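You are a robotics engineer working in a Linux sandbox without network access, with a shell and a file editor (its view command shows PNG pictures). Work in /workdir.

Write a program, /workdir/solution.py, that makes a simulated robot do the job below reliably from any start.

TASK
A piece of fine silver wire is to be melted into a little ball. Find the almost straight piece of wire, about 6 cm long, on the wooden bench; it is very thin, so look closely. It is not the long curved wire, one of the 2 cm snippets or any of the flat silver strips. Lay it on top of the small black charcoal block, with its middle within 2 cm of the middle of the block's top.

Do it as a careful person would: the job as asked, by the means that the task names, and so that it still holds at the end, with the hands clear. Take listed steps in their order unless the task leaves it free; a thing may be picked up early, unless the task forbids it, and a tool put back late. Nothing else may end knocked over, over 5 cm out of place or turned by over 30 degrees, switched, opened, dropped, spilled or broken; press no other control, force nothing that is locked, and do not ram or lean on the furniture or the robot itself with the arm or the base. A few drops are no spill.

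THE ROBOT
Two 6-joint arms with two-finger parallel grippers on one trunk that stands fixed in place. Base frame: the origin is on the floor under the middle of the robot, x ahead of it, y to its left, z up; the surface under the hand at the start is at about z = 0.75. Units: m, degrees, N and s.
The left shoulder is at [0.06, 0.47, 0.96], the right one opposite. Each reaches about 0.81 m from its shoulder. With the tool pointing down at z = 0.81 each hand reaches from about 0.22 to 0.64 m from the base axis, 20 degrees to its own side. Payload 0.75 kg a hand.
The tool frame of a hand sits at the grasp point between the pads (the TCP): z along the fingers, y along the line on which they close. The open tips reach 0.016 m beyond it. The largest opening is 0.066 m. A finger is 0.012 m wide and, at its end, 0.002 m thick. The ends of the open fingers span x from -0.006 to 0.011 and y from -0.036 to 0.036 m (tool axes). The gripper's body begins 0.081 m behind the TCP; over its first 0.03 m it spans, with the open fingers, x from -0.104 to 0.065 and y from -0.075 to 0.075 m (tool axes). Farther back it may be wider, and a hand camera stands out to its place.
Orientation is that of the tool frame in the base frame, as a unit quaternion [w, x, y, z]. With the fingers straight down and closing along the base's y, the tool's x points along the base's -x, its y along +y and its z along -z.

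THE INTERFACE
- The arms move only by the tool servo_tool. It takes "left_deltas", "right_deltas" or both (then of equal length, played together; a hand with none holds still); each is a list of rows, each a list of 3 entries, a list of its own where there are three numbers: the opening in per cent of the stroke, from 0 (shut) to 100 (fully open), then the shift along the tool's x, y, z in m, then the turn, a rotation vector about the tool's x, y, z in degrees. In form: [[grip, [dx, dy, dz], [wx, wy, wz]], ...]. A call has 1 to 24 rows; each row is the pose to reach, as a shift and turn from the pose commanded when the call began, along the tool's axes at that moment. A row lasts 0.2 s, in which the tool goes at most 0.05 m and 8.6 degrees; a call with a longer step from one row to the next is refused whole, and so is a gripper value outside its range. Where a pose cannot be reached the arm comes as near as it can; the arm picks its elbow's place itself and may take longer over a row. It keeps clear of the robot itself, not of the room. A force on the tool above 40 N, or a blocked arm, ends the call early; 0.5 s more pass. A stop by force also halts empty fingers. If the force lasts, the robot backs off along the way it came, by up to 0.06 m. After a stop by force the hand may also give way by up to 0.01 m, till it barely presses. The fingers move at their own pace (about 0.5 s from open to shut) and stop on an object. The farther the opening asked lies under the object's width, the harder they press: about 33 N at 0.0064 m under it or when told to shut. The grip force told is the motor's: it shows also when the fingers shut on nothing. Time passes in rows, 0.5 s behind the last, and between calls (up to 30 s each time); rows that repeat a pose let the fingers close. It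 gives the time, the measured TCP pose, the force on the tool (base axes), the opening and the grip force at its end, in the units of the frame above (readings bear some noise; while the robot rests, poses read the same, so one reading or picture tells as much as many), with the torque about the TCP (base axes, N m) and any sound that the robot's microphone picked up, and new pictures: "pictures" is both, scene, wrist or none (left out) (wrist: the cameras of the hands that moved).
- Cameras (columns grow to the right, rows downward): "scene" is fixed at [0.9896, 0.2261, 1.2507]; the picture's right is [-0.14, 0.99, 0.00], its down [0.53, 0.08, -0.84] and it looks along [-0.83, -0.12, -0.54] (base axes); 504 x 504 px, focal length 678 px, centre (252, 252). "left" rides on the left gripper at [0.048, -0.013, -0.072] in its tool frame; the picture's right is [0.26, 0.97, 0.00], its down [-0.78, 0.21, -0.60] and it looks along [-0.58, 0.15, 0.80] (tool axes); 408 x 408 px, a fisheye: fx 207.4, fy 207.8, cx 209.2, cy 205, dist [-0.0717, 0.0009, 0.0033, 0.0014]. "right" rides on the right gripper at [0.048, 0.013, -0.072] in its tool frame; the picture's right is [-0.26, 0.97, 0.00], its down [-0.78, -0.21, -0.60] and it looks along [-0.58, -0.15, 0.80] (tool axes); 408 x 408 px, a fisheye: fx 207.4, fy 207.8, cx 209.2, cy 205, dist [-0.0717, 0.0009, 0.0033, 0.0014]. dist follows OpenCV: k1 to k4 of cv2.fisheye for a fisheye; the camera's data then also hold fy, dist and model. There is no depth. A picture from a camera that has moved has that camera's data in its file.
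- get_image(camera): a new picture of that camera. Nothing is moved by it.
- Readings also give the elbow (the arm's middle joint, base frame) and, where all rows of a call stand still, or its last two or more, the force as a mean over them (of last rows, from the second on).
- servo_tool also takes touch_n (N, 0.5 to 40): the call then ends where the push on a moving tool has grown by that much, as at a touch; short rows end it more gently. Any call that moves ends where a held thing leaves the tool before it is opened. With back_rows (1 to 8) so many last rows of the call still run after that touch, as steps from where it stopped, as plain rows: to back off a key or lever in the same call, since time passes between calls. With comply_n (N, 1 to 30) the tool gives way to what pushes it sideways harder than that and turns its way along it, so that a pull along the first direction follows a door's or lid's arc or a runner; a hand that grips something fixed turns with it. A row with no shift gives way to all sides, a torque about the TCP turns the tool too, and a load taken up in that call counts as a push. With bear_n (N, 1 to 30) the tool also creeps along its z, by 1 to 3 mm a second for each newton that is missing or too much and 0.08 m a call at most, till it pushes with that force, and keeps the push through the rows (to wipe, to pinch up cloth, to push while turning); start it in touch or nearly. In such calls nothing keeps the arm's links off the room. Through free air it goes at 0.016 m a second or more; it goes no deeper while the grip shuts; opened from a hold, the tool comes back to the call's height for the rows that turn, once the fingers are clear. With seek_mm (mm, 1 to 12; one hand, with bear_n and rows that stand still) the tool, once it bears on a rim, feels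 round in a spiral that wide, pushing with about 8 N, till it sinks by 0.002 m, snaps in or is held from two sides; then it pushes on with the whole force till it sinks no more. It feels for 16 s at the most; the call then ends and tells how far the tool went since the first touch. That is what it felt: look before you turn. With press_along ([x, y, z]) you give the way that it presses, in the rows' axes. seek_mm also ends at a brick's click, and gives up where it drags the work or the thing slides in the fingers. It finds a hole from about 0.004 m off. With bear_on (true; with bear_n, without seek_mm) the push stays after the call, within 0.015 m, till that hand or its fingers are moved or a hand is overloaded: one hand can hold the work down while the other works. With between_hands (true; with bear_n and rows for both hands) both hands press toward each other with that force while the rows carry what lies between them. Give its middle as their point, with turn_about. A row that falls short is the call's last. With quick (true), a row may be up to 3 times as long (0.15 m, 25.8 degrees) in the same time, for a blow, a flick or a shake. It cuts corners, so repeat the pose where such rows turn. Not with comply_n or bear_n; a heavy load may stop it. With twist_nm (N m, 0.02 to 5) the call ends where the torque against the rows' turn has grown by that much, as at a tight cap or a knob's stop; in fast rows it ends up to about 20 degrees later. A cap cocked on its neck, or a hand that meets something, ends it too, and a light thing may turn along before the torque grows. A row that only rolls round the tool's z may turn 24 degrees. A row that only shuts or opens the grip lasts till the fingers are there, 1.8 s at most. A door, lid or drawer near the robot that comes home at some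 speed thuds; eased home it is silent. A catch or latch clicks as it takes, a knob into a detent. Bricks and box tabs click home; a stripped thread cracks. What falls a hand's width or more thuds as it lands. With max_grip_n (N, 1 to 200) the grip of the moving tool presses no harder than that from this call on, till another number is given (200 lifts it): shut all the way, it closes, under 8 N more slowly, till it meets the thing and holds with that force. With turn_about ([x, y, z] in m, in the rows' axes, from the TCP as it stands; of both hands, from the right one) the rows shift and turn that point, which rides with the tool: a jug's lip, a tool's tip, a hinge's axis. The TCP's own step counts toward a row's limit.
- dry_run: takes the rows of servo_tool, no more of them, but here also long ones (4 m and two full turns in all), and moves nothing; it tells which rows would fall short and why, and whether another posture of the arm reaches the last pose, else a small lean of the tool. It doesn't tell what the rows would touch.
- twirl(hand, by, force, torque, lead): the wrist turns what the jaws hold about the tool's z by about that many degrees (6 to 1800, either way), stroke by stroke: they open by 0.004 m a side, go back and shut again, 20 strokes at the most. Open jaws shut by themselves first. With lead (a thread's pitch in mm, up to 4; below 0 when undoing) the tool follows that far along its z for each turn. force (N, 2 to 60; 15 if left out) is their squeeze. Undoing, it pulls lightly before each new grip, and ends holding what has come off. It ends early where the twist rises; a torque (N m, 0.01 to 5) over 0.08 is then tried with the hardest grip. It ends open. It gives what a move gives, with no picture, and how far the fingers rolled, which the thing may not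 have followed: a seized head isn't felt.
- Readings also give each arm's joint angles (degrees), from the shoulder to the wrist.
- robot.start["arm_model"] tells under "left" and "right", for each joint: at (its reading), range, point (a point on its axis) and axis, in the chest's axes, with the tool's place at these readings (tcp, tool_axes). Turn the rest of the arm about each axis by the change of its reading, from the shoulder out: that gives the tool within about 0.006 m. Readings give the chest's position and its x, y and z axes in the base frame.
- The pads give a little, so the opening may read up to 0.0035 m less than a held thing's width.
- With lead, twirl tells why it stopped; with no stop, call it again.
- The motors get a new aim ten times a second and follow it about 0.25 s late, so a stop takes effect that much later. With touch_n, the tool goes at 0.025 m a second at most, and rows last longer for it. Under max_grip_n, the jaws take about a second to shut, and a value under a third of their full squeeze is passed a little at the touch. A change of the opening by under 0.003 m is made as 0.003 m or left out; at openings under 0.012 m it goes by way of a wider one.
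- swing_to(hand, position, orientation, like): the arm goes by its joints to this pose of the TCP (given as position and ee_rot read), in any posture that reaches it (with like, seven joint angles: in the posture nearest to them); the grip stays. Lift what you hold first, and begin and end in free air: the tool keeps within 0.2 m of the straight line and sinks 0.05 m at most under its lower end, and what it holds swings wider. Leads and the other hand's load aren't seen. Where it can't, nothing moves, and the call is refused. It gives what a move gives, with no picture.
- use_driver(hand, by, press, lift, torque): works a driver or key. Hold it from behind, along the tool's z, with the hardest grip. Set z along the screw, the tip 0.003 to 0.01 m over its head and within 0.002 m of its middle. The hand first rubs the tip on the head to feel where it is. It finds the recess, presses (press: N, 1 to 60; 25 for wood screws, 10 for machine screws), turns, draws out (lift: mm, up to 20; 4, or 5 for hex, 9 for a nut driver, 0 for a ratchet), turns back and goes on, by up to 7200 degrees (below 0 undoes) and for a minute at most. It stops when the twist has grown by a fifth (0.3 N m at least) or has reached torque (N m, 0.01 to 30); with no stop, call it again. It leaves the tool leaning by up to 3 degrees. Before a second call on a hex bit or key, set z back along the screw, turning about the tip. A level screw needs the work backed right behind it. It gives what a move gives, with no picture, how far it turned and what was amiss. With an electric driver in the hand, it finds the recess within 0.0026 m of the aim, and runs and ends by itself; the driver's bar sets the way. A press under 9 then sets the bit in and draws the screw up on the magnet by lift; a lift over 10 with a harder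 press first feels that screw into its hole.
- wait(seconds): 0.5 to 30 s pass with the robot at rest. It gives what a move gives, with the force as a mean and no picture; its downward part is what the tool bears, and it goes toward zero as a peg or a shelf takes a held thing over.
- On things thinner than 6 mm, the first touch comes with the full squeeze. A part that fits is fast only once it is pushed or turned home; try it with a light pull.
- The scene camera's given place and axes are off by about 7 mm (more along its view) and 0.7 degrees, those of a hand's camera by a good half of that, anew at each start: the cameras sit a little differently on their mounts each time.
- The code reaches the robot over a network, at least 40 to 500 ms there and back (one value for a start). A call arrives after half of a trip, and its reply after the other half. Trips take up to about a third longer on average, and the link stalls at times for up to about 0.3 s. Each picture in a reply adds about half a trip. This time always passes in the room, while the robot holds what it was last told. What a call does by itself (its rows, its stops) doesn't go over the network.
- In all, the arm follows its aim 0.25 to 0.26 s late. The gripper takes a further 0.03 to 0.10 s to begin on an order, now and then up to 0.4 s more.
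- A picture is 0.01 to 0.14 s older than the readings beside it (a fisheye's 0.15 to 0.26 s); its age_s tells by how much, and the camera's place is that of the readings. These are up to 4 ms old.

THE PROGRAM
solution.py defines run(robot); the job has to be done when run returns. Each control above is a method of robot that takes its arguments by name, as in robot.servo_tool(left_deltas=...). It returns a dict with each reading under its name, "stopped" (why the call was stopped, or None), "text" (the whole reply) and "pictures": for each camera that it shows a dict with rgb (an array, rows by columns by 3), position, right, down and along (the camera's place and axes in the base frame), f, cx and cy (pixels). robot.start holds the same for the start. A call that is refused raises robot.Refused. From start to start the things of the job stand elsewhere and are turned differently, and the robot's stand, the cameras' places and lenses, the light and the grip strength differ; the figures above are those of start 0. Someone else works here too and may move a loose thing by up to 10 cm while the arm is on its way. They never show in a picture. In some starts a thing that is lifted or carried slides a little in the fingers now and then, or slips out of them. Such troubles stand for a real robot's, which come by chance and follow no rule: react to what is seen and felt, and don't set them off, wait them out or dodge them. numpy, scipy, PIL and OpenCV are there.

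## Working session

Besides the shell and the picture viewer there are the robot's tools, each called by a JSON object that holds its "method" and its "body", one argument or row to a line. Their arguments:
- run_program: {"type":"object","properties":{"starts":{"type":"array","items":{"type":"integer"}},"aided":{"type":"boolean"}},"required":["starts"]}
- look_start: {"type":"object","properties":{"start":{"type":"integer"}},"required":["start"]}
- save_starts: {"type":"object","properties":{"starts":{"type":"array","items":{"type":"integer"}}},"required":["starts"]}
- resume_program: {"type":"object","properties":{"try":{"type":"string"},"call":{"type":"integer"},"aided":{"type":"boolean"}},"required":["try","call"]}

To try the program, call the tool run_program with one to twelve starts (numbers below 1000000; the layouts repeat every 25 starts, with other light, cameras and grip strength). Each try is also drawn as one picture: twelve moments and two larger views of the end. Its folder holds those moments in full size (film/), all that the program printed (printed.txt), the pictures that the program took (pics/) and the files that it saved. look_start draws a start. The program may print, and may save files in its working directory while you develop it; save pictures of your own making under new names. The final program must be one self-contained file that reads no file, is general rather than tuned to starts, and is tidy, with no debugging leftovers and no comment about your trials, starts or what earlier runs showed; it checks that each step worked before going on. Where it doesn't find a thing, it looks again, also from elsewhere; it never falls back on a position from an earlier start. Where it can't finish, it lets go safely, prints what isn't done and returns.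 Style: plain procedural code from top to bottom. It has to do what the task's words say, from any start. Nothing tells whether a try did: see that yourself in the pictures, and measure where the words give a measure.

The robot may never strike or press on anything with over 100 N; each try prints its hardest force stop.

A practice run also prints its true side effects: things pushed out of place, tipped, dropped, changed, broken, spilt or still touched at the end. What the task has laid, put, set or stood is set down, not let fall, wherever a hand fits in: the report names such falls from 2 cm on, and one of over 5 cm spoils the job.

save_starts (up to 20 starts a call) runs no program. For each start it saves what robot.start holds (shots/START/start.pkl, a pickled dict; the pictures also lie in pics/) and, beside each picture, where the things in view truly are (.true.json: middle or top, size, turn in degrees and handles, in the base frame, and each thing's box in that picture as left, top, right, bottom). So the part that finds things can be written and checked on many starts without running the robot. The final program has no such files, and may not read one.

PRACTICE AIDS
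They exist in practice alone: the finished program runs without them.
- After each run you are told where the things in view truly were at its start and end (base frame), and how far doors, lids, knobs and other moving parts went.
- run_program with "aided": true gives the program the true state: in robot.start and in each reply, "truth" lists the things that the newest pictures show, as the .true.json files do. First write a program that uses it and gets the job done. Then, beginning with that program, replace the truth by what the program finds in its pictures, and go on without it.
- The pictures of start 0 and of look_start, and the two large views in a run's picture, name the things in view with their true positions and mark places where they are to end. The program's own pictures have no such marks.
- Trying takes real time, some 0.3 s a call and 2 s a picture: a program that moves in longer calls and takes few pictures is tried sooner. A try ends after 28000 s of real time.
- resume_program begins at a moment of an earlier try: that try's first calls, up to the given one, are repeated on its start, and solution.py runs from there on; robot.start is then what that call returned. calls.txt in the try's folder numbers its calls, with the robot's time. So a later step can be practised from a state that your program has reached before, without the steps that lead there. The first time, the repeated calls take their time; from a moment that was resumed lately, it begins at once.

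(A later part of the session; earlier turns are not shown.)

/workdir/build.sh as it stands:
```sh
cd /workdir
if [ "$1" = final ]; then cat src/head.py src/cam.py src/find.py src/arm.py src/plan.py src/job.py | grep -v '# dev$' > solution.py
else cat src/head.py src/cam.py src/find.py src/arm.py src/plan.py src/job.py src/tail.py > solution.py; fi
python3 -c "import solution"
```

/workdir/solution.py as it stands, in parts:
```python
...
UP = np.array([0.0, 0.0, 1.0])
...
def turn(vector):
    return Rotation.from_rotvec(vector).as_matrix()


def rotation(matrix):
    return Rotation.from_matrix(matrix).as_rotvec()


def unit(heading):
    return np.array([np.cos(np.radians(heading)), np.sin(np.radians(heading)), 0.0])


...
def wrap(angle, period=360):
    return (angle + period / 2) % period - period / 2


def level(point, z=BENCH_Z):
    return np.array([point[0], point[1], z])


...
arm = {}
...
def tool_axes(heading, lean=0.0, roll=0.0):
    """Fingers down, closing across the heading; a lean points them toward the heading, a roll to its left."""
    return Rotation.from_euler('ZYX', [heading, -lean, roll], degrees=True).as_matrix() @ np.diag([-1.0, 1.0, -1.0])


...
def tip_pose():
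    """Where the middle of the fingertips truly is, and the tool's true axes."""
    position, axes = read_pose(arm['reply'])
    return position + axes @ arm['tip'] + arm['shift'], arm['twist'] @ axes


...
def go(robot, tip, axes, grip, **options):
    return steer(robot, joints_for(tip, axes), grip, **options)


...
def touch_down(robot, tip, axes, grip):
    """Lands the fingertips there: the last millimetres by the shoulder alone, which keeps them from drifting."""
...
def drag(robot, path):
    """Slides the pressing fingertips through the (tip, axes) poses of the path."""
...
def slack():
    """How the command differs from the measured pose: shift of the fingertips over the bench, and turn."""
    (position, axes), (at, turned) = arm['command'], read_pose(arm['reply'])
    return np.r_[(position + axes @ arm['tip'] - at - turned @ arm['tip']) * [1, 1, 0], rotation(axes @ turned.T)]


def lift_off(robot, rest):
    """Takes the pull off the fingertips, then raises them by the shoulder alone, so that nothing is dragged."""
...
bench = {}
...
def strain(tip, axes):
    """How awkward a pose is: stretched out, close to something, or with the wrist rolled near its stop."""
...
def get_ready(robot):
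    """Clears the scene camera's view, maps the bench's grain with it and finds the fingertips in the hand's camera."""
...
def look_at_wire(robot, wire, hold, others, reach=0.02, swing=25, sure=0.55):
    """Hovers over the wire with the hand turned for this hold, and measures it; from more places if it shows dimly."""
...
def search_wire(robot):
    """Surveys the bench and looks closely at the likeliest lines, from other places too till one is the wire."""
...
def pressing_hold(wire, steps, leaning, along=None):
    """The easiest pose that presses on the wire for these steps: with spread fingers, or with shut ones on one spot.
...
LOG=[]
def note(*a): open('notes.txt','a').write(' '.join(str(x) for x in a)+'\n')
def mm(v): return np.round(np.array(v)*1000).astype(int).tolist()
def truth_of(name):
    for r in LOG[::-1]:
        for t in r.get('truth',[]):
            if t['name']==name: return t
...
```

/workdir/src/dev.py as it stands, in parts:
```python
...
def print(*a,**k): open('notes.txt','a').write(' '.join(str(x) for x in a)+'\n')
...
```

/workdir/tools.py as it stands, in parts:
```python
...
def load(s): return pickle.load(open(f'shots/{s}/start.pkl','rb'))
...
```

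{"method": "run_program", "body": {
  "starts": [58,32,8],
  "aided": true
}}

```text
start 58: the program ran to its end; ended at 326 s after 198 calls; force stops 0; side effects: none; picture: runs/057_start58/film.png
truly, at the start (base frame, m): short silver wire middle [0.518, 0.154, 0.75], turned -90.0 degrees; charcoal block middle [0.606, 0.094, 0.76], turned -169.0 degrees; third hand jaw middle [0.58, 0.339, 0.826], turned to -0.0 degrees (shut 0.0, open 10.0); third hand arm middle [0.59, 0.301, 0.818], turned to 0.0 degrees (shut -25.0, open 50.0); soldering block middle [0.409, 0.456, 0.786], turned -69.0 degrees; third hand swivel middle [0.61, 0.271, 0.818], turned to 0.0 degrees (shut -80.0, open 80.0); brass tweezers arm middle [0.439, 0.227, 0.755], turned to -0.0 degrees (shut 0.0, open 4.0); soldering board middle [0.451, 0.465, 0.771], turned -90.0 degrees; brass tweezers middle [0.44, 0.221, 0.755], turned 46.0 degrees; short silver offcut middle [0.394, 0.228, 0.75], turned -90.0 degrees; long silver offcut middle [0.38, 0.231, 0.75], turned -90.0 degrees; third long silver wire bend middle [0.394, 0.0, 0.75], turned to -0.0 degrees (shut 0.0, open 80.0); wire rack middle [0.443, 0.476, 0.757], turned -90.0 degrees; third hand stand middle [0.611, 0.272, 0.781], turned -90.0 degrees; silver star plate middle [0.487, 0.176, 0.75], turned -90.0 degrees; soldering pick middle [0.434, 0.177, 0.754], turned 43.0 degrees
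truly, at the end (base frame, m): short silver wire middle [0.529, 0.149, 0.75], turned -105.0 degrees; charcoal block middle [0.606, 0.094, 0.76], turned -169.0 degrees; pink stone middle [0.489, 0.175, 0.752], turned -90.0 degrees; silver star plate middle [0.487, 0.176, 0.75], turned -90.0 degrees; opal stone middle [0.468, 0.137, 0.751], turned -90.0 degrees; red stone middle [0.475, 0.114, 0.752], turned -60.0 degrees; purple stone middle [0.466, 0.142, 0.752], turned -90.0 degrees; silver star plate middle [0.464, 0.143, 0.75], turned -90.0 degrees; silver star plate middle [0.47, 0.115, 0.75], turned -90.0 degrees; white stone middle [0.47, 0.113, 0.751], turned -90.0 degrees; thin silver offcut middle [0.447, 0.086, 0.75], turned -90.0 degrees; soldering pick middle [0.434, 0.177, 0.754], turned 43.0 degrees; brass tweezers middle [0.44, 0.221, 0.755], turned 46.0 degrees; brass tweezers arm middle [0.439, 0.227, 0.755], turned to -0.0 degrees (shut 0.0, open 4.0); third hand stand middle [0.611, 0.272, 0.781], turned -90.0 degrees; third hand swivel middle [0.61, 0.271, 0.818], turned to 0.0 degrees (shut -80.0, open 80.0)
truly, parts that move: third hand jaw turns from 0 (shut) to 10 (open) degrees: -0 at the start, -0 to -0 on the way, -0 at the end; third hand arm turns from -25 (shut) to 50 (open) degrees: 0 at the start, 0 to 0 on the way, 0 at the end; third hand swivel turns from -80 (shut) to 80 (open) degrees: 0 at the start, 0 to 0 on the way, 0 at the end; brass tweezers arm turns from 0 (shut) to 4 (open) degrees: -0 at the start, -0 to -0 on the way, -0 at the end; third long silver wire bend turns from 0 (shut) to 80 (open) degrees: -0 at the start, -0 to -0 on the way, -0 at the end; torch igniter button slides from 0 (shut) to 5 (open) mm: -0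 at the start, -0 to -0 on the way, -0 at the end; fourth silver bezel strip bend turns from 0 (shut) to 80 (open) degrees: 0 at the start, 0 to 0 on the way, 0 at the end; torch gas knob turns from 0 (shut) to 120 (open) degrees: 0 at the start, 0 to 0 on the way, 0 at the end

start 32: the program ran to its end; ended at 438 s after 255 calls; force stops 0; side effects: none; picture: runs/057_start32/film.png
truly, at the start (base frame, m): charcoal block middle [0.495, 0.158, 0.76], turned 25.0 degrees; soldering block middle [0.409, 0.556, 0.786], turned -69.0 degrees; long silver offcut middle [0.38, 0.331, 0.75], turned -90.0 degrees; third hand jaw middle [0.58, 0.439, 0.826], turned to -0.0 degrees (shut 0.0, open 10.0); brass tweezers arm middle [0.439, 0.327, 0.755], turned to -0.0 degrees (shut 0.0, open 4.0); soldering board middle [0.451, 0.565, 0.771], turned -90.0 degrees; brass tweezers middle [0.44, 0.321, 0.755], turned 46.0 degrees; silver bezel strip middle [0.328, 0.304, 0.751], turned -90.0 degrees; third hand arm middle [0.59, 0.401, 0.818], turned to 0.0 degrees (shut -25.0, open 50.0); first silver bezel strip bend middle [0.336, 0.286, 0.75], turned to 0.0 degrees (shut 0.0, open 80.0); wire rack middle [0.443, 0.576, 0.757], turned -90.0 degrees; second silver bezel strip bend middle [0.345, 0.27, 0.75], turned to 0.0 degrees (shut 0.0, open 80.0); soldering pick middle [0.434, 0.277, 0.754], turned 43.0 degrees; clear pot middle [0.332, 0.643, 0.789], turned -90.0 degrees; third silver bezel strip bend middle [0.352, 0.254, 0.751], turned to 0.0 degrees (shut 0.0, open 80.0); third hand swivel middle [0.61, 0.371, 0.818], turned to 0.0 degrees (shut -80.0, open 80.0)
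truly, at the end (base frame, m): short silver wire middle [0.334, 0.204, 0.752], turned -51.0 degrees; charcoal block middle [0.495, 0.158, 0.76], turned 25.0 degrees; fourth silver bezel strip bend middle [0.358, 0.241, 0.752], turned to 0.0 degrees (shut 0.0, open 80.0); first silver bezel strip bend middle [0.336, 0.286, 0.75], turned to 0.0 degrees (shut 0.0, open 80.0); soldering pick middle [0.434, 0.277, 0.754], turned 43.0 degrees; silver bezel strip middle [0.328, 0.304, 0.751], turned -90.0 degrees; second long silver wire bend middle [0.415, 0.129, 0.75], turned to -0.0 degrees (shut 0.0, open 80.0); third long silver wire bend middle [0.394, 0.1, 0.75], turned to -0.0 degrees (shut 0.0, open 80.0); silver star plate middle [0.464, 0.243, 0.75], turned -90.0 degrees; silver star plate middle [0.47, 0.215, 0.75], turned -90.0 degrees; long silver offcut middle [0.38, 0.331, 0.75], turned -90.0 degrees; brass tweezers middle [0.44, 0.321, 0.755], turned 46.0 degrees; brass tweezers arm middle [0.439, 0.327, 0.755], turned to -0.0 degrees (shut 0.0, open 4.0); silver star plate middle [0.487, 0.276, 0.75], turned -90.0 degrees; butane blowtorch middle [0.585, 0.041, 0.821], turned -90.0 degrees; third hand stand middle [0.611, 0.372, 0.781], turned -90.0 degrees
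truly, parts that move: third hand jaw turns from 0 (shut) to 10 (open) degrees: -0 at the start, -0 to -0 on the way, -0 at the end; brass tweezers arm turns from 0 (shut) to 4 (open) degrees: -0 at the start, -0 to -0 on the way, -0 at the end; third hand arm turns from -25 (shut) to 50 (open) degrees: 0 at the start, 0 to 0 on the way, 0 at the end; first silver bezel strip bend turns from 0 (shut) to 80 (open) degrees: 0 at the start, 0 to 0 on the way, 0 at the end; second silver bezel strip bend turns from 0 (shut) to 80 (open) degrees: 0 at the start, 0 to 0 on the way, 0 at the end; third silver bezel strip bend turns from 0 (shut) to 80 (open) degrees: 0 at the start, 0 to 0 on the way, 0 at the end; third hand swivel turns from -80 (shut) to 80 (open) degrees: 0 at the start, 0 to 0 on the way, 0 at the end; torch igniter button slides from 0 (shut) to 5 (open) mm: -0 at the start, -0 to -0 on the way, -0 at the end

start 8: the program ran to its end; ended at 304 s after 177 calls; force stops 1, the hardest at 40 N; side effects: none; picture: runs/057_start8/film.png
truly, at the start (base frame, m): short silver wire middle [0.518, 0.155, 0.75], turned -90.0 degrees; charcoal block middle [0.606, 0.094, 0.76], turned -169.0 degrees; torch igniter button middle [0.585, -0.075, 0.897], slid to -0.0 (shut 0.0, open 0.005); torch gas knob middle [0.585, -0.1, 0.875], turned to 0.0 degrees (shut 0.0, open 120.0); butane blowtorch middle [0.585, -0.059, 0.821], turned -90.0 degrees; thin silver offcut middle [0.447, 0.086, 0.75], turned -90.0 degrees; long silver offcut middle [0.38, 0.231, 0.75], turned -90.0 degrees; short silver offcut middle [0.394, 0.228, 0.75], turned -90.0 degrees; silver bezel strip middle [0.328, 0.204, 0.751], turned -90.0 degrees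; brass tweezers arm middle [0.439, 0.227, 0.755], turned to -0.0 degrees (shut 0.0, open 4.0); brass tweezers middle [0.44, 0.221, 0.755], turned 46.0 degrees; first silver bezel strip bend middle [0.336, 0.186, 0.75], turned to 0.0 degrees (shut 0.0, open 80.0); narrow silver ring middle [0.515, -0.18, 0.756], turned -90.0 degrees; second silver bezel strip bend middle [0.345, 0.17, 0.75], turned to 0.0 degrees (shut 0.0, open 80.0); fourth silver bezel strip bend middle [0.358, 0.141, 0.752], turned to 0.0 degrees (shut 0.0, open 80.0); soldering pick middle [0.434, 0.177, 0.754], turned 43.0 degrees
truly, at the end (base frame, m): short silver wire middle [0.521, 0.15, 0.75], turned -93.0 degrees; charcoal block middle [0.606, 0.094, 0.76], turned -169.0 degrees; pink stone middle [0.489, 0.175, 0.752], turned -90.0 degrees; silver star plate middle [0.486, 0.176, 0.75], turned -90.0 degrees; purple stone middle [0.466, 0.143, 0.752], turned -90.0 degrees; silver star plate middle [0.464, 0.144, 0.75], turned -90.0 degrees; red stone middle [0.475, 0.114, 0.752], turned -60.0 degrees; silver star plate middle [0.47, 0.115, 0.75], turned -90.0 degrees; thin silver offcut middle [0.447, 0.086, 0.75], turned -90.0 degrees; soldering pick middle [0.434, 0.177, 0.754], turned 43.0 degrees; brass tweezers middle [0.44, 0.221, 0.755], turned 46.0 degrees; brass tweezers arm middle [0.439, 0.227, 0.755], turned to -0.0 degrees (shut 0.0, open 4.0); third hand stand middle [0.61, 0.272, 0.781], turned -90.0 degrees; third hand swivel middle [0.61, 0.271, 0.818], turned to 0.0 degrees (shut -80.0, open 80.0); short silver offcut middle [0.394, 0.228, 0.75], turned -90.0 degrees; third hand arm middle [0.59, 0.301, 0.818], turned to 0.0 degrees (shut -25.0, open 50.0)
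truly, parts that move: torch igniter button slides from 0 (shut) to 5 (open) mm: -0 at the start, -0 to -0 on the way, -0 at the end; torch gas knob turns from 0 (shut) to 120 (open) degrees: 0 at the start, 0 to 0 on the way, 0 at the end; brass tweezers arm turns from 0 (shut) to 4 (open) degrees: -0 at the start, -0 to -0 on the way, -0 at the end; first silver bezel strip bend turns from 0 (shut) to 80 (open) degrees: 0 at the start, 0 to 0 on the way, 0 at the end; second silver bezel strip bend turns from 0 (shut) to 80 (open) degrees: 0 at the start, 0 to 0 on the way, 0 at the end; fourth silver bezel strip bend turns from 0 (shut) to 80 (open) degrees: 0 at the start, 0 to 0 on the way, 0 at the end; third silver bezel strip bend turns from 0 (shut) to 80 (open) degrees: 0 at the start, 0 to 0 on the way, 0 at the end; third hand jaw turns from 0 (shut) to 10 (open) degrees: -0 at the start, -0 to -0 on the way, -0 at the end
```

```bash
cd /workdir; for s in 58 32 8; do echo == $s; grep -E 'GX|STOP|Stuck' runs/057_start$s/notes.txt | sed -e 's/, /,/g' -e 's/GX //' | cut -c1-130; done
```

```text
== 58
(52,1,6)  [1,3] lv -0.2 -0.5 1.6s turn -24 got -6  hand [-4,-3] wire [-1,0] t0
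(52,1,6)  [2,3] lv -0.2 -0.4 1.9s turn 24 got 4  hand [-1,1] wire [-2,-2] t0
(70,0,6)  [0,1] lv -0.3 -0.2 3.2s turn -23 got -22  hand [-2,-1] wire [1,3] t0
(70,0,6)  [1,0] lv 0.1 -0.4 3.2s turn 24 got 5  hand [2,-2] wire [-4,-3] t0
(70,1,6)  [1,-1] lv -0.4 -0.5 1.7s turn 24 got 2  hand [2,0] wire [0,0] t0
(70,1,6)  [2,2] lv -0.3 -0.6 1.6s turn 24 got 5  hand [-2,0] wire [-3,-3] t0
(52,1,2)  [1,-1] lv -0.2 -0.1 1.7s turn 24 got 3  hand [4,-1] wire [-3,0] t0
(52,1,2)  [0,0] lv -0.1 0.2 1.6s turn 24 got 1  hand [5,-1] wire [-1,1] t0
move  [1,1] lv -0.4 0.0 2.0s turn 0 got 0  hand [8,7] wire [7,6] t0
(52,1,16)  [1,1] lv -0.9 -1.5 1.7s turn 24 got 3  hand [-5,2] wire [0,0] t0
(52,1,16)  [-2,-1] lv 0.2 -0.0 1.6s turn -23 got 0  hand [-7,-4] wire [0,0] t0
(70,1,16)  [1,-1] lv -0.6 -1.0 1.6s turn 24 got 1  hand [-6,3] wire [-1,0] t0
(70,1,16)  [2,1] lv -0.0 -0.2 1.7s turn -23 got -20  hand [-2,-5] wire [-1,-3] t0
(52,0,6)  [1,-1] lv -0.5 -0.8 3.2s turn 24 got 7  hand [1,1] wire [1,0] t0
(52,0,6)  [1,1] lv 0.3 -0.3 3.2s turn 24 got 2  hand [2,-3] wire [-6,-5] t0
== 32
(52,1,6)  [1,1] lv 0.0 0.7 1.9s turn -24 got -7  hand [-1,1] wire [1,1] t0
(52,1,6)  [1,-1] lv 0.3 -0.1 1.8s turn 24 got 5  hand [-2,-3] wire [-1,-1] t0
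(70,0,6)  [1,1] lv -0.5 0.2 3.4s turn -24 got -8  hand [-1,3] wire [0,3] t0
(70,0,6)  [-2,-3] lv 0.7 0.5 3.3s turn 23 got 1  hand [4,-3] wire [-1,1] t0
(70,1,6)  [-2,-1] lv 0.4 0.5 1.8s turn 23 got 2  hand [5,-2] wire [-1,2] t0
move  [3,2] lv -0.4 0.5 1.6s turn 0 got 1  hand [-1,-3] wire [0,-2] t0
(70,1,6)  [3,1] lv -0.4 -0.6 1.8s turn 24 got -2  hand [-5,0] wire [0,-1] t0
(52,1,2)  [3,1] lv -0.3 -0.6 1.8s turn 24 got 13  hand [-5,1] wire [2,0] t0
(52,1,2)  [0,1] lv -0.3 -0.2 1.7s turn 24 got 2  hand [-1,0] wire [1,1] t0
(52,1,16)  [2,1] lv -0.6 0.0 1.7s turn -24 got -1  hand [6,0] wire [1,3] t0
move  [-2,-1] lv 0.4 1.0 1.6s turn 0 got 0  hand [-1,-1] wire [0,1] t0
move  [2,2] lv -0.0 0.8 1.5s turn 0 got 0  hand [-1,-2] wire [0,-1] t0
(52,1,16)  [-1,-2] lv 0.4 0.8 1.8s turn -23 got -5  hand [-5,-1] wire [0,0] t0
(70,1,16)  [3,2] lv -0.6 -0.8 1.8s turn 24 got 6  hand [-8,2] wire [2,-1] t0
move  [3,2] lv -0.4 0.2 1.7s turn 0 got -1  hand [-8,-4] wire [-7,-3] t0
(70,1,16)  [-1,-1] lv 0.2 0.6 1.8s turn -23 got -1  hand [-6,-1] wire [0,1] t0
(52,0,6)  [0,0] lv 0.1 -0.2 3.4s turn 24 got 2  hand [-3,-2] wire [0,0] t0
(52,0,6)  [-2,0] lv 0.4 1.2 3.4s turn -24 got -5 FLIP hand [-2,2] wire [7,1] t0
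== 8
(52,1,6)  [2,1] lv -0.5 -0.3 1.6s turn -24 got 0  hand [5,-1] wire [0,0] t0
(52,1,6)  [1,0] lv 0.3 0.5 1.7s turn -24 got -12  hand [-2,0] wire [0,-1] t0
(70,0,6)  [1,-1] lv 0.2 -0.4 3.3s turn 24 got -4  hand [-4,-1] wire [0,-1] t0
(70,0,6)  [1,1] lv -0.4 -0.5 3.3s turn 24 got 5  hand [-3,2] wire [0,0] t0
(70,1,6)  [1,2] lv -0.3 -0.4 1.6s turn 24 got 7  hand [-3,2] wire [0,1] t0
(70,1,6)  [1,0] lv -0.4 0.2 1.7s turn -24 got -4  hand [4,0] wire [-4,-1] t0
(52,1,2)  [1,1] lv -0.4 -0.1 1.7s turn 24 got 11  hand [0,2] wire [3,1] t0
(52,1,2)  [0,1] lv -0.3 0.1 1.7s turn -24 got -2  hand [5,0] wire [0,2] t0
(52,1,16)  [1,1] lv -0.1 -0.0 1.7s turn -24 got -6  hand [3,-4] wire [-2,-4] t0
STOPPED 135 stopped in row 5 (left hand): the force on the tool passed its limit a
(52,1,16) FAIL [2,1] lv -0.6 -0.9 1.8s turn -21 got -5  hand [-1,-3] wire [3,-2] t0
(70,1,16)  [0,1] lv 0.2 -0.8 1.6s turn 24 got 4  hand [-8,1] wire [-1,0] t0
(70,1,16)  [1,0] lv -0.1 -1.2 1.6s turn 24 got 2  hand [-8,1] wire [-1,-1] t0
(52,0,6)  [1,0] lv -0.4 0.6 3.2s turn -24 got -3  hand [4,0] wire [1,1] t0
(52,0,6)  [1,-1] lv -0.1 -0.4 3.3s turn 24 got 4  hand [-3,1] wire [0,0] t0
```

```bash
cd /workdir; cat > src/exp_cage.py <<'E'

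def H(t): return t['yaw']+(23.5 if t['tilt']<90 else -23.5)
def slop(gap): return np.degrees(np.arctan2(gap,0.012)-np.arcsin(0.001/np.hypot(gap,0.012)))
def real_run(robot):
    global PRESS
    get_ready(robot)
    wire=search_wire(robot); home=wire['at']+[0.006,0,0]; h0=wire['heading']
    M=[(19,4),(19,4),(26,4),(26,4),(19,2),(19,2)]*3
    while M and len(LOG)<300:
        away=np.linalg.norm(home-wire['at'])>0.011
        G,PRESS=(52,6) if away else M.pop(0)
        def mk(wire):
            d=40*(-1 if wrap(wire['heading']-h0+5,180)>0 else 1)
            if away: return dict(pressing_hold(wire,[],False),d=0)
            pre=np.sign(d)*(12 if G==19 else 25)
            c=[tool_axes(wire['heading']+a+pre) for a in (0,180)]
            return dict(tip=wire['at']+0.001*UP,axes=min(c,key=lambda A:strain(wire['at'],A)+strain(wire['at'],turn(np.radians(d*1.75)*UP)@A)+0.2*np.linalg.norm(rotation(A@tip_pose()[1].T))),grip=G,steps=[],pre=pre,d=d)
        hold=mk(wire)
        wire=look_at_wire(robot,wire,dict(hold,steps=[]),bench['things'],0.025,45)
        if wire['score']<0.3: note('GX lost'); return
        hold=mk(wire)
        if np.linalg.norm(rotation(hold['axes'] @ tip_pose()[1].T))>0.5: wire=look_at_wire(robot,wire,dict(hold,steps=[]),bench['things']); hold=mk(wire)
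        t0=truth_of('short silver wire'); w0=wire
        go(robot,hold['tip']+0.01*UP,hold['axes'],hold['grip'],hold=2)
        landed=touch_down(robot,hold['tip'],hold['axes'],hold['grip'])
        rest,(tip,axes)=slack(),tip_pose(); gap=arm['reply']['left_finger_gap']; d=hold['d']
        off=mm([(tip - hold['tip']) @ unit(wire['heading']), (tip - hold['tip']) @ unit(wire['heading'] + 90)])
        lag=0 if away else np.sign(d)*slop(gap)-hold['pre']
        if away: path=[(tip+home-wire['at'],hold['axes'])]
        else: path=[(wire['at'],turn(np.radians((d+lag)*s)*UP)@hold['axes']) for s in (.25,.5,.75,1)]
        ok=drag(robot,path)
        end,turned=tip_pose(); spin=np.degrees(rotation(turned@axes.T)[2])
        lift_off(robot,rest); t1=truth_of('short silver wire')
        mv=np.array(t1['centre'])-t0['centre']; e=mv-(end-tip)
        note('GX',G,PRESS,'' if landed and ok else 'FAIL',off,'lv %.1f pt %.1f'%tuple(np.degrees(turned[2,1::-1])),'turn %d got %d'%(spin-lag,wrap(H(t1)-H(t0),180)),'FLIP' if (t0['tilt']<90)!=(t1['tilt']<90) else '','moved',mm([mv@unit(wire['heading']+d),mv@unit(wire['heading']+d+90)]),'hand',mm(np.linalg.norm((end-wire['at'])[:2])))
        wire=dict(wire,heading=w0['heading']+wrap(H(t1)-H(t0),180),at=level(w0['at']+mv))
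E
sh build.sh; cat src/exp_cage.py >> solution.py; python3 -c "import solution"
```

```text
(no output)
```

{"method": "run_program", "body": {
  "starts": [58,83,8,108],
  "aided": true
}}

```text
start 58: the program ran to its end; ended at 547 s after 303 calls; force stops 0; side effects: none; picture: runs/058_start58/film.png
truly, at the start (base frame, m): short silver wire middle [0.518, 0.154, 0.75], turned -90.0 degrees; charcoal block middle [0.606, 0.094, 0.76], turned -169.0 degrees; third hand jaw middle [0.58, 0.339, 0.826], turned to -0.0 degrees (shut 0.0, open 10.0); third hand arm middle [0.59, 0.301, 0.818], turned to 0.0 degrees (shut -25.0, open 50.0); soldering block middle [0.409, 0.456, 0.786], turned -69.0 degrees; third hand swivel middle [0.61, 0.271, 0.818], turned to 0.0 degrees (shut -80.0, open 80.0); brass tweezers arm middle [0.439, 0.227, 0.755], turned to -0.0 degrees (shut 0.0, open 4.0); soldering board middle [0.451, 0.465, 0.771], turned -90.0 degrees; brass tweezers middle [0.44, 0.221, 0.755], turned 46.0 degrees; short silver offcut middle [0.394, 0.228, 0.75], turned -90.0 degrees; long silver offcut middle [0.38, 0.231, 0.75], turned -90.0 degrees; third long silver wire bend middle [0.394, 0.0, 0.75], turned to -0.0 degrees (shut 0.0, open 80.0); wire rack middle [0.443, 0.476, 0.757], turned -90.0 degrees; third hand stand middle [0.611, 0.272, 0.781], turned -90.0 degrees; silver star plate middle [0.487, 0.176, 0.75], turned -90.0 degrees; soldering pick middle [0.434, 0.177, 0.754], turned 43.0 degrees
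truly, at the end (base frame, m): short silver wire middle [0.521, 0.165, 0.75], turned -64.0 degrees; charcoal block middle [0.606, 0.094, 0.76], turned -169.0 degrees; pink stone middle [0.489, 0.175, 0.752], turned -90.0 degrees; silver star plate middle [0.487, 0.176, 0.75], turned -90.0 degrees; silver star plate middle [0.464, 0.143, 0.75], turned -90.0 degrees; purple stone middle [0.466, 0.142, 0.752], turned -90.0 degrees; silver star plate middle [0.47, 0.115, 0.75], turned -90.0 degrees; soldering pick middle [0.434, 0.177, 0.754], turned 43.0 degrees; brass tweezers middle [0.44, 0.221, 0.755], turned 46.0 degrees; brass tweezers arm middle [0.439, 0.227, 0.755], turned to -0.0 degrees (shut 0.0, open 4.0); thin silver offcut middle [0.447, 0.086, 0.75], turned -90.0 degrees; long silver wire middle [0.403, 0.096, 0.75], turned -90.0 degrees; third hand stand middle [0.611, 0.272, 0.781], turned -90.0 degrees; first long silver wire bend middle [0.417, 0.064, 0.75], turned to -0.0 degrees (shut 0.0, open 80.0); short silver offcut middle [0.394, 0.228, 0.75], turned -90.0 degrees; third hand arm middle [0.59, 0.301, 0.818], turned to 0.0 degrees (shut -25.0, open 50.0)
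truly, parts that move: third hand jaw turns from 0 (shut) to 10 (open) degrees: -0 at the start, -0 to -0 on the way, -0 at the end; third hand arm turns from -25 (shut) to 50 (open) degrees: 0 at the start, 0 to 0 on the way, 0 at the end; third hand swivel turns from -80 (shut) to 80 (open) degrees: 0 at the start, 0 to 0 on the way, 0 at the end; brass tweezers arm turns from 0 (shut) to 4 (open) degrees: -0 at the start, -0 to -0 on the way, -0 at the end; third long silver wire bend turns from 0 (shut) to 80 (open) degrees: -0 at the start, -0 to -0 on the way, -0 at the end; torch igniter button slides from 0 (shut) to 5 (open) mm: -0 at the start, -0 to -0 on the way, -0 at the end; fourth silver bezel strip bend turns from 0 (shut) to 80 (open) degrees: 0 at the start, 0 to 0 on the way, 0 at the end; torch gas knob turns from 0 (shut) to 120 (open) degrees: 0 at the start, 0 to 0 on the way, 0 at the end

start 83: the program ran to its end; ended at 139 s after 67 calls; force stops 0; side effects: wire short on the floor; wire short was dropped, not set down; picture: runs/058_start83/film.png
truly, at the start (base frame, m): short silver wire middle [0.518, 0.154, 0.75], turned -90.0 degrees; charcoal block middle [0.606, 0.094, 0.76], turned -169.0 degrees; brass tweezers arm middle [0.439, 0.227, 0.755], turned to -0.0 degrees (shut 0.0, open 4.0); brass tweezers middle [0.44, 0.221, 0.755], turned 46.0 degrees; third hand jaw middle [0.58, 0.339, 0.826], turned to -0.0 degrees (shut 0.0, open 10.0); short silver offcut middle [0.394, 0.228, 0.75], turned -90.0 degrees; third hand arm middle [0.59, 0.301, 0.818], turned to 0.0 degrees (shut -25.0, open 50.0); long silver offcut middle [0.38, 0.231, 0.75], turned -90.0 degrees; torch igniter button middle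 [0.585, -0.075, 0.897], slid to -0.0 (shut 0.0, open 0.005); soldering pick middle [0.434, 0.177, 0.754], turned 43.0 degrees; third hand swivel middle [0.61, 0.271, 0.818], turned to 0.0 degrees (shut -80.0, open 80.0); torch gas knob middle [0.585, -0.1, 0.875], turned to 0.0 degrees (shut 0.0, open 120.0); silver bezel strip middle [0.328, 0.204, 0.751], turned -90.0 degrees; silver star plate middle [0.487, 0.176, 0.75], turned -90.0 degrees; first silver bezel strip bend middle [0.336, 0.186, 0.75], turned to 0.0 degrees (shut 0.0, open 80.0); second silver bezel strip bend middle [0.345, 0.17, 0.75], turned to 0.0 degrees (shut 0.0, open 80.0)
truly, at the end (base frame, m): charcoal block middle [0.606, 0.094, 0.76], turned -169.0 degrees; red stone middle [0.475, 0.114, 0.752], turned -60.0 degrees; pink stone middle [0.489, 0.175, 0.752], turned -90.0 degrees; silver star plate middle [0.47, 0.115, 0.75], turned -90.0 degrees; silver star plate middle [0.487, 0.176, 0.75], turned -90.0 degrees; purple stone middle [0.466, 0.142, 0.752], turned -90.0 degrees; silver star plate middle [0.464, 0.143, 0.75], turned -90.0 degrees; thin silver offcut middle [0.447, 0.086, 0.75], turned -90.0 degrees; soldering pick middle [0.434, 0.177, 0.754], turned 43.0 degrees; brass tweezers middle [0.44, 0.221, 0.755], turned 46.0 degrees; brass tweezers arm middle [0.439, 0.227, 0.755], turned to -0.0 degrees (shut 0.0, open 4.0); third hand swivel middle [0.61, 0.271, 0.818], turned to 0.0 degrees (shut -80.0, open 80.0); third hand stand middle [0.611, 0.272, 0.781], turned -90.0 degrees; third hand arm middle [0.59, 0.301, 0.818], turned to 0.0 degrees (shut -25.0, open 50.0); short silver offcut middle [0.394, 0.228, 0.75], turned -90.0 degrees; third silver bezel strip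 bend middle [0.352, 0.154, 0.751], turned to 0.0 degrees (shut 0.0, open 80.0)
truly, parts that move: brass tweezers arm turns from 0 (shut) to 4 (open) degrees: -0 at the start, -0 to -0 on the way, -0 at the end; third hand jaw turns from 0 (shut) to 10 (open) degrees: -0 at the start, -0 to -0 on the way, -0 at the end; third hand arm turns from -25 (shut) to 50 (open) degrees: 0 at the start, 0 to 0 on the way, 0 at the end; torch igniter button slides from 0 (shut) to 5 (open) mm: -0 at the start, -0 to -0 on the way, -0 at the end; third hand swivel turns from -80 (shut) to 80 (open) degrees: 0 at the start, 0 to 0 on the way, 0 at the end; torch gas knob turns from 0 (shut) to 120 (open) degrees: 0 at the start, 0 to 0 on the way, 0 at the end; first silver bezel strip bend turns from 0 (shut) to 80 (open) degrees: 0 at the start, 0 to 0 on the way, 0 at the end; second silver bezel strip bend turns from 0 (shut) to 80 (open) degrees: 0 at the start, 0 to 0 on the way, 0 at the end

start 8: the program ran to its end; ended at 114 s after 62 calls; force stops 0; side effects: wire short on the floor; wire short was dropped, not set down; picture: runs/058_start8/film.png
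truly, at the start (base frame, m): short silver wire middle [0.518, 0.155, 0.75], turned -90.0 degrees; charcoal block middle [0.606, 0.094, 0.76], turned -169.0 degrees; torch igniter button middle [0.585, -0.075, 0.897], slid to -0.0 (shut 0.0, open 0.005); torch gas knob middle [0.585, -0.1, 0.875], turned to 0.0 degrees (shut 0.0, open 120.0); butane blowtorch middle [0.585, -0.059, 0.821], turned -90.0 degrees; thin silver offcut middle [0.447, 0.086, 0.75], turned -90.0 degrees; long silver offcut middle [0.38, 0.231, 0.75], turned -90.0 degrees; short silver offcut middle [0.394, 0.228, 0.75], turned -90.0 degrees; silver bezel strip middle [0.328, 0.204, 0.751], turned -90.0 degrees; brass tweezers arm middle [0.439, 0.227, 0.755], turned to -0.0 degrees (shut 0.0, open 4.0); brass tweezers middle [0.44, 0.221, 0.755], turned 46.0 degrees; first silver bezel strip bend middle [0.336, 0.186, 0.75], turned to 0.0 degrees (shut 0.0, open 80.0); narrow silver ring middle [0.515, -0.18, 0.756], turned -90.0 degrees; second silver bezel strip bend middle [0.345, 0.17, 0.75], turned to 0.0 degrees (shut 0.0, open 80.0); fourth silver bezel strip bend middle [0.358, 0.141, 0.752], turned to 0.0 degrees (shut 0.0, open 80.0); soldering pick middle [0.434, 0.177, 0.754], turned 43.0 degrees
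truly, at the end (base frame, m): charcoal block middle [0.575, 0.023, 0.76], turned -158.0 degrees; red stone middle [0.475, 0.114, 0.752], turned -60.0 degrees; silver star plate middle [0.47, 0.115, 0.75], turned -90.0 degrees; thin silver offcut middle [0.447, 0.086, 0.75], turned -90.0 degrees; purple stone middle [0.466, 0.143, 0.752], turned -90.0 degrees; silver star plate middle [0.464, 0.144, 0.75], turned -90.0 degrees; pink stone middle [0.489, 0.175, 0.752], turned -90.0 degrees; silver star plate middle [0.486, 0.176, 0.75], turned -90.0 degrees; first long silver wire bend middle [0.417, 0.064, 0.75], turned to -0.0 degrees (shut 0.0, open 80.0); second long silver wire bend middle [0.415, 0.029, 0.75], turned to -0.0 degrees (shut 0.0, open 80.0); soldering pick middle [0.434, 0.177, 0.754], turned 43.0 degrees; butane blowtorch middle [0.585, -0.059, 0.821], turned -90.0 degrees; brass tweezers middle [0.44, 0.221, 0.755], turned 46.0 degrees; brass tweezers arm middle [0.439, 0.227, 0.755], turned to -0.0 degrees (shut 0.0, open 4.0); torch igniter button middle [0.585, -0.075, 0.897], slid to -0.0 (shut 0.0, open 0.005); silver wire snippet middle [0.495, -0.1, 0.75], turned -20.0 degrees
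truly, parts that move: torch igniter button slides from 0 (shut) to 5 (open) mm: -0 at the start, -0 to -0 on the way, -0 at the end; torch gas knob turns from 0 (shut) to 120 (open) degrees: 0 at the start, 0 to 0 on the way, 0 at the end; brass tweezers arm turns from 0 (shut) to 4 (open) degrees: -0 at the start, -0 to -0 on the way, -0 at the end; first silver bezel strip bend turns from 0 (shut) to 80 (open) degrees: 0 at the start, 0 to 0 on the way, 0 at the end; second silver bezel strip bend turns from 0 (shut) to 80 (open) degrees: 0 at the start, 0 to 0 on the way, 0 at the end; fourth silver bezel strip bend turns from 0 (shut) to 80 (open) degrees: 0 at the start, 0 to 0 on the way, 0 at the end; third silver bezel strip bend turns from 0 (shut) to 80 (open) degrees: 0 at the start, 0 to 0 on the way, 0 at the end; third hand jaw turns from 0 (shut) to 10 (open) degrees: -0 at the start, -0 to -0 on the way, -0 at the end

start 108: the program ran to its end; ended at 545 s after 309 calls; force stops 1, the hardest at 40 N; side effects: none; picture: runs/058_start108/film.png
truly, at the start (base frame, m): short silver wire middle [0.518, 0.155, 0.75], turned -90.0 degrees; charcoal block middle [0.606, 0.094, 0.76], turned -169.0 degrees; third hand jaw middle [0.58, 0.339, 0.826], turned to -0.0 degrees (shut 0.0, open 10.0); third hand arm middle [0.59, 0.301, 0.818], turned to 0.0 degrees (shut -25.0, open 50.0); third hand swivel middle [0.61, 0.271, 0.818], turned to 0.0 degrees (shut -80.0, open 80.0); brass tweezers arm middle [0.439, 0.227, 0.755], turned to -0.0 degrees (shut 0.0, open 4.0); soldering block middle [0.408, 0.456, 0.786], turned -69.0 degrees; soldering board middle [0.451, 0.465, 0.771], turned -90.0 degrees; third hand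 stand middle [0.61, 0.272, 0.781], turned -90.0 degrees; brass tweezers middle [0.44, 0.221, 0.755], turned 46.0 degrees; short silver offcut middle [0.394, 0.228, 0.75], turned -90.0 degrees; long silver offcut middle [0.38, 0.231, 0.75], turned -90.0 degrees; silver star plate middle [0.486, 0.176, 0.75], turned -90.0 degrees; wire rack middle [0.443, 0.477, 0.757], turned -90.0 degrees; third long silver wire bend middle [0.394, 0.0, 0.75], turned to -0.0 degrees (shut 0.0, open 80.0); torch igniter button middle [0.585, -0.075, 0.897], slid to -0.0 (shut 0.0, open 0.005)
truly, at the end (base frame, m): short silver wire middle [0.519, 0.148, 0.75], turned -118.0 degrees; charcoal block middle [0.606, 0.094, 0.76], turned -169.0 degrees; pink stone middle [0.489, 0.175, 0.752], turned -90.0 degrees; silver star plate middle [0.486, 0.176, 0.75], turned -90.0 degrees; purple stone middle [0.466, 0.143, 0.752], turned -90.0 degrees; silver star plate middle [0.464, 0.144, 0.75], turned -90.0 degrees; silver star plate middle [0.47, 0.115, 0.75], turned -90.0 degrees; soldering pick middle [0.434, 0.177, 0.754], turned 43.0 degrees; brass tweezers middle [0.44, 0.221, 0.755], turned 46.0 degrees; brass tweezers arm middle [0.439, 0.227, 0.755], turned to -0.0 degrees (shut 0.0, open 4.0); short silver offcut middle [0.394, 0.228, 0.75], turned -90.0 degrees; third hand stand middle [0.61, 0.272, 0.781], turned -90.0 degrees; third hand swivel middle [0.61, 0.271, 0.818], turned to 0.0 degrees (shut -80.0, open 80.0); fourth silver bezel strip bend middle [0.358, 0.141, 0.752], turned to 0.0 degrees (shut 0.0, open 80.0); long silver offcut middle [0.38, 0.231, 0.75], turned -90.0 degrees; third silver bezel strip bend middle [0.352, 0.154, 0.751], turned to 0.0 degrees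 (shut 0.0, open 80.0)
truly, parts that move: third hand jaw turns from 0 (shut) to 10 (open) degrees: -0 at the start, -0 to -0 on the way, -0 at the end; third hand arm turns from -25 (shut) to 50 (open) degrees: 0 at the start, 0 to 0 on the way, 0 at the end; third hand swivel turns from -80 (shut) to 80 (open) degrees: 0 at the start, 0 to 0 on the way, 0 at the end; brass tweezers arm turns from 0 (shut) to 4 (open) degrees: -0 at the start, -0 to -0 on the way, -0 at the end; third long silver wire bend turns from 0 (shut) to 80 (open) degrees: -0 at the start, -0 to -0 on the way, -0 at the end; torch igniter button slides from 0 (shut) to 5 (open) mm: -0 at the start, -0 to -0 on the way, -0 at the end; first long silver wire bend turns from 0 (shut) to 80 (open) degrees: -0 at the start, -0 to -0 on the way, -0 at the end; second long silver wire bend turns from 0 (shut) to 80 (open) degrees: -0 at the start, -0 to -0 on the way, -0 at the end
```

```bash
cd /workdir; for s in 58 83 8 108; do echo == $s; grep -E 'GX|STOP|Stuck' runs/058_start$s/notes.txt | sed -e 's/, /,/g' -e 's/GX //' | cut -c1-110; done
```

```text
== 58
19 4  [-2,1] lv 0.1 pt -0.6 turn -39 got -45  moved [4,-4] hand 1
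52 6  [1,0] lv -0.2 pt 0.5 turn 0 got 1  moved [-4,4] hand 8
19 4  [1,0] lv -0.1 pt -0.4 turn 39 got 38  moved [-6,-6] hand 2
52 6  [2,1] lv 0.3 pt 0.4 turn 0 got 1  moved [4,10] hand 14
26 4  [0,0] lv -0.6 pt -0.1 turn 40 got 39  moved [-2,-2] hand 1
26 4  [2,0] lv 0.1 pt 1.0 turn -40 got -44  moved [-1,7] hand 1
19 2  [-1,1] lv -0.1 pt 0.2 turn 40 got 38  moved [-3,-4] hand 4
19 2  [1,-2] lv 0.3 pt 0.6 turn -40 got -42  moved [0,7] hand 2
19 4  [2,0] lv -0.8 pt 0.5 turn 39 got 43  moved [-3,-13] hand 10
19 4  [2,0] lv 0.1 pt 0.4 turn -40 got -39  moved [0,3] hand 4
26 4  [0,1] lv -0.3 pt -0.2 turn 40 got 78  moved [-7,-16] hand 4
52 6  [1,-1] lv -0.0 pt 0.5 turn 0 got -1  moved [20,10] hand 25
26 4  [1,0] lv 0.3 pt 0.6 turn -40 got -10  moved [-2,1] hand 5
19 2  [3,1] lv 0.0 pt 1.1 turn -39 got -42  moved [-1,9] hand 6
19 2  [-2,0] lv -0.2 pt 0.5 turn -39 got -51 FLIP moved [-2,-2] hand 2
19 4  [0,1] lv -0.1 pt -0.4 turn 39 got 27  moved [-4,-3] hand 1
19 4  [0,1] lv -0.3 pt -0.1 turn 40 got 42  moved [0,-4] hand 1
26 4  [1,1] lv 0.0 pt 0.6 turn -40 got -42  moved [-2,0] hand 4
== 83
19 4  [-1,0] lv 0.3 pt -0.4 turn -41 got -20 FLIP moved [22,16] hand 7
lost
== 8
19 4  [1,0] lv -0.1 pt -0.7 turn -41 got -38  moved [63,26] hand 2
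lost
== 108
19 4  [2,0] lv -0.0 pt -0.2 turn -39 got -41  moved [1,2] hand 3
19 4  [0,-2] lv -0.8 pt -0.1 turn 40 got 59  moved [2,-3] hand 7
26 4  [0,-1] lv 0.3 pt 0.9 turn -40 got -54  moved [0,2] hand 4
26 4  [-1,1] lv -0.5 pt -0.3 turn 39 got 41  moved [-1,2] hand 2
19 2  [1,0] lv -0.5 pt 0.6 turn -40 got -41  moved [2,-3] hand 4
19 2  [-1,1] lv -0.3 pt 0.2 turn 40 got 42  moved [0,2] hand 2
19 4  [1,-1] lv -0.4 pt 0.9 turn -40 got -22  moved [5,-5] hand 1
52 6  [1,1] lv -0.1 pt 0.4 turn 0 got 0  moved [-6,6] hand 10
19 4  [0,2] lv -0.6 pt -0.0 turn 39 got 43  moved [-2,0] hand 0
26 4  [3,2] lv 0.3 pt 0.8 turn -40 got -43 FLIP moved [1,0] hand 3
26 4  [-1,-1] lv -1.1 pt 0.1 turn 40 got 43  moved [3,-5] hand 5
19 2  [0,1] lv 0.1 pt 1.0 turn -40 got -43  moved [-1,-1] hand 1
19 2  [-1,1] lv -0.9 pt 0.0 turn 40 got 53  moved [5,-3] hand 7
19 4  [-4,0] lv 0.1 pt 1.0 turn -40 got -42  moved [-1,0] hand 2
19 4  [1,1] lv -0.9 pt 0.8 turn 40 got 41  moved [3,-4] hand 5
52 6  [2,1] lv -0.3 pt 0.3 turn 0 got -1  moved [-3,3] hand 3
STOPPED 294 stopped in row 7 (left hand): the force on the tool passed its limit a
26 4 FAIL [0,0] lv -0.4 pt 1.2 turn -17 got -21 FLIP moved [-5,4] hand 3
26 4  [1,0] lv -0.5 pt 1.1 turn -39 got -30  moved [2,-1] hand 1
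```

```bash
cd /workdir; cat t5.py; for r in 058_start8 058_start83 054_start83; do echo == $r; python3 - <<E
import pickle,numpy as np
L=pickle.load(open('runs/$r/log.pkl','rb')); last={}
for i,r in enumerate(L):
    for t in r.get('truth',[]):
        if t['name'] in('short silver wire','charcoal block'):
            s=(tuple(t['centre']),t['yaw'],t.get('tilt'))
            if last.get(t['name'])!=s: print(i,r.get('clock'),t['name'][:5],s,'hand',r.get('left_position'),r.get('left_finger_gap'))
            last[t['name']]=s
E
done
```

```text
exec(open('lab.py').read())
run=sys.argv[1]; name=sys.argv[2]
L=load_run(run); last=None
for i,r in enumerate(L):
    for t in r.get('truth',[]):
        if t['name']==name:
            s=(tuple(np.round(t['centre'],3)),t.get('yaw'),t.get('tilt'))
            if s!=last: print(i,s); last=s
print(looks(L)[:30])
== 058_start8
0 0.0 short ((0.518, 0.155, 0.75), -90.0, 0) hand [0.3632, 0.2661, 1.0476] 0.066
0 0.0 charc ((0.606, 0.094, 0.76), -169.0, 0) hand [0.3632, 0.2661, 1.0476] 0.066
49 90.4 short ((0.517, 0.154, 0.75), -93.0, 0) hand [0.5134, 0.1576, 0.7651] 0.0133
50 92.9 short ((0.514, 0.153, 0.75), -98.0, 0) hand [0.5147, 0.1566, 0.765] 0.0122
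51 95.3 short ((0.513, 0.152, 0.75), -112.0, 0) hand [0.5148, 0.152, 0.7647] 0.0125
52 97.8 short ((0.519, 0.147, 0.239), -82.0, 133) hand [0.5179, 0.1549, 0.7649] 0.0125
53 99.1 short ((0.525, 0.087, 0.0), 52.0, 0) hand [0.5179, 0.155, 0.7648] 0.0125
59 109.2 charc ((0.584, 0.042, 0.76), -165.0, 0) hand [0.5452, 0.1034, 0.7996] 0.066
60 None charc ((0.575, 0.023, 0.76), -158.0, 0) hand None None
== 058_start83
0 0.0 short ((0.518, 0.154, 0.75), -90.0, 0) hand [0.4208, 0.266, 0.9866] 0.0661
0 0.0 charc ((0.606, 0.094, 0.76), -169.0, 0) hand [0.4208, 0.266, 0.9866] 0.0661
55 112.9 short ((0.519, 0.155, 0.75), -91.0, 0) hand [0.5212, 0.1592, 0.7649] 0.0125
56 115.6 short ((0.522, 0.156, 0.75), -95.0, 0) hand [0.5226, 0.1596, 0.7649] 0.0119
57 118.3 short ((0.512, 0.153, 0.75), -115.0, 0) hand [0.5139, 0.1496, 0.7645] 0.0119
58 121.1 short ((0.527, 0.129, 0.0), 117.0, 180) hand [0.5174, 0.1519, 0.7648] 0.0122
== 054_start83
0 0.0 short ((0.518, 0.154, 0.75), -90.0, 0) hand [0.4208, 0.266, 0.9866] 0.0661
0 0.0 charc ((0.606, 0.094, 0.76), -169.0, 0) hand [0.4208, 0.266, 0.9866] 0.0661
49 103.5 short ((0.518, 0.154, 0.75), -92.0, 0) hand [0.5173, 0.1523, 0.7647] 0.0061
50 105.8 short ((0.519, 0.154, 0.75), -105.0, 0) hand [0.5174, 0.1527, 0.7648] 0.0061
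51 108.0 short ((0.539, 0.115, 0.002), -146.0, 63) hand [0.5168, 0.1518, 0.7648] 0.0061
52 109.5 short ((0.54, 0.113, 0.0), -158.0, 0) hand [0.5167, 0.1518, 0.7649] 0.0058
```

```bash
cd /workdir; python3 - <<'E'
import pickle,numpy as np,glob
for f in sorted(glob.glob('runs/0[45]*/log.pkl')):
    try: L=pickle.load(open(f,'rb'))
    except Exception as e: continue
    last=None; out=[]; hand=None; near=9
    for i,r in enumerate(L):
        if r.get('left_position') is not None: hand=np.array(r['left_position']); gap=r['left_finger_gap']
        if last is not None and not out: near=min(near,np.linalg.norm(hand-last))
        for t in r.get('truth',[]):
            if t['name']=='charcoal block':
                c=np.array(t['centre'])
                if last is not None and np.linalg.norm(c-last)>0.004: out.append((i,r.get('clock'),(c[:2]*1000).astype(int).tolist(),'d%.0f'%(1000*np.linalg.norm(hand-last)),gap))
                last=c
    if out: print(f[5:-8],out[:4])
E
```

```text
041_start3 [(316, 508.6, [609, 100], 'd52', 0.034)]
042_start1 [(125, 214.9, [562, 168], 'd45', 0.015)]
052_start34 [(126, 209.9, [581, 142], 'd78', 0.0), (127, None, [580, 147], 'd95', 0.0), (128, 212.9, [576, 165], 'd210', 0.0)]
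052_start59 [(118, 209.0, [561, 131], 'd80', 0.0)]
058_start8 [(59, 109.2, [584, 42], 'd73', 0.066), (60, None, [575, 23], 'd83', 0.066)]
```

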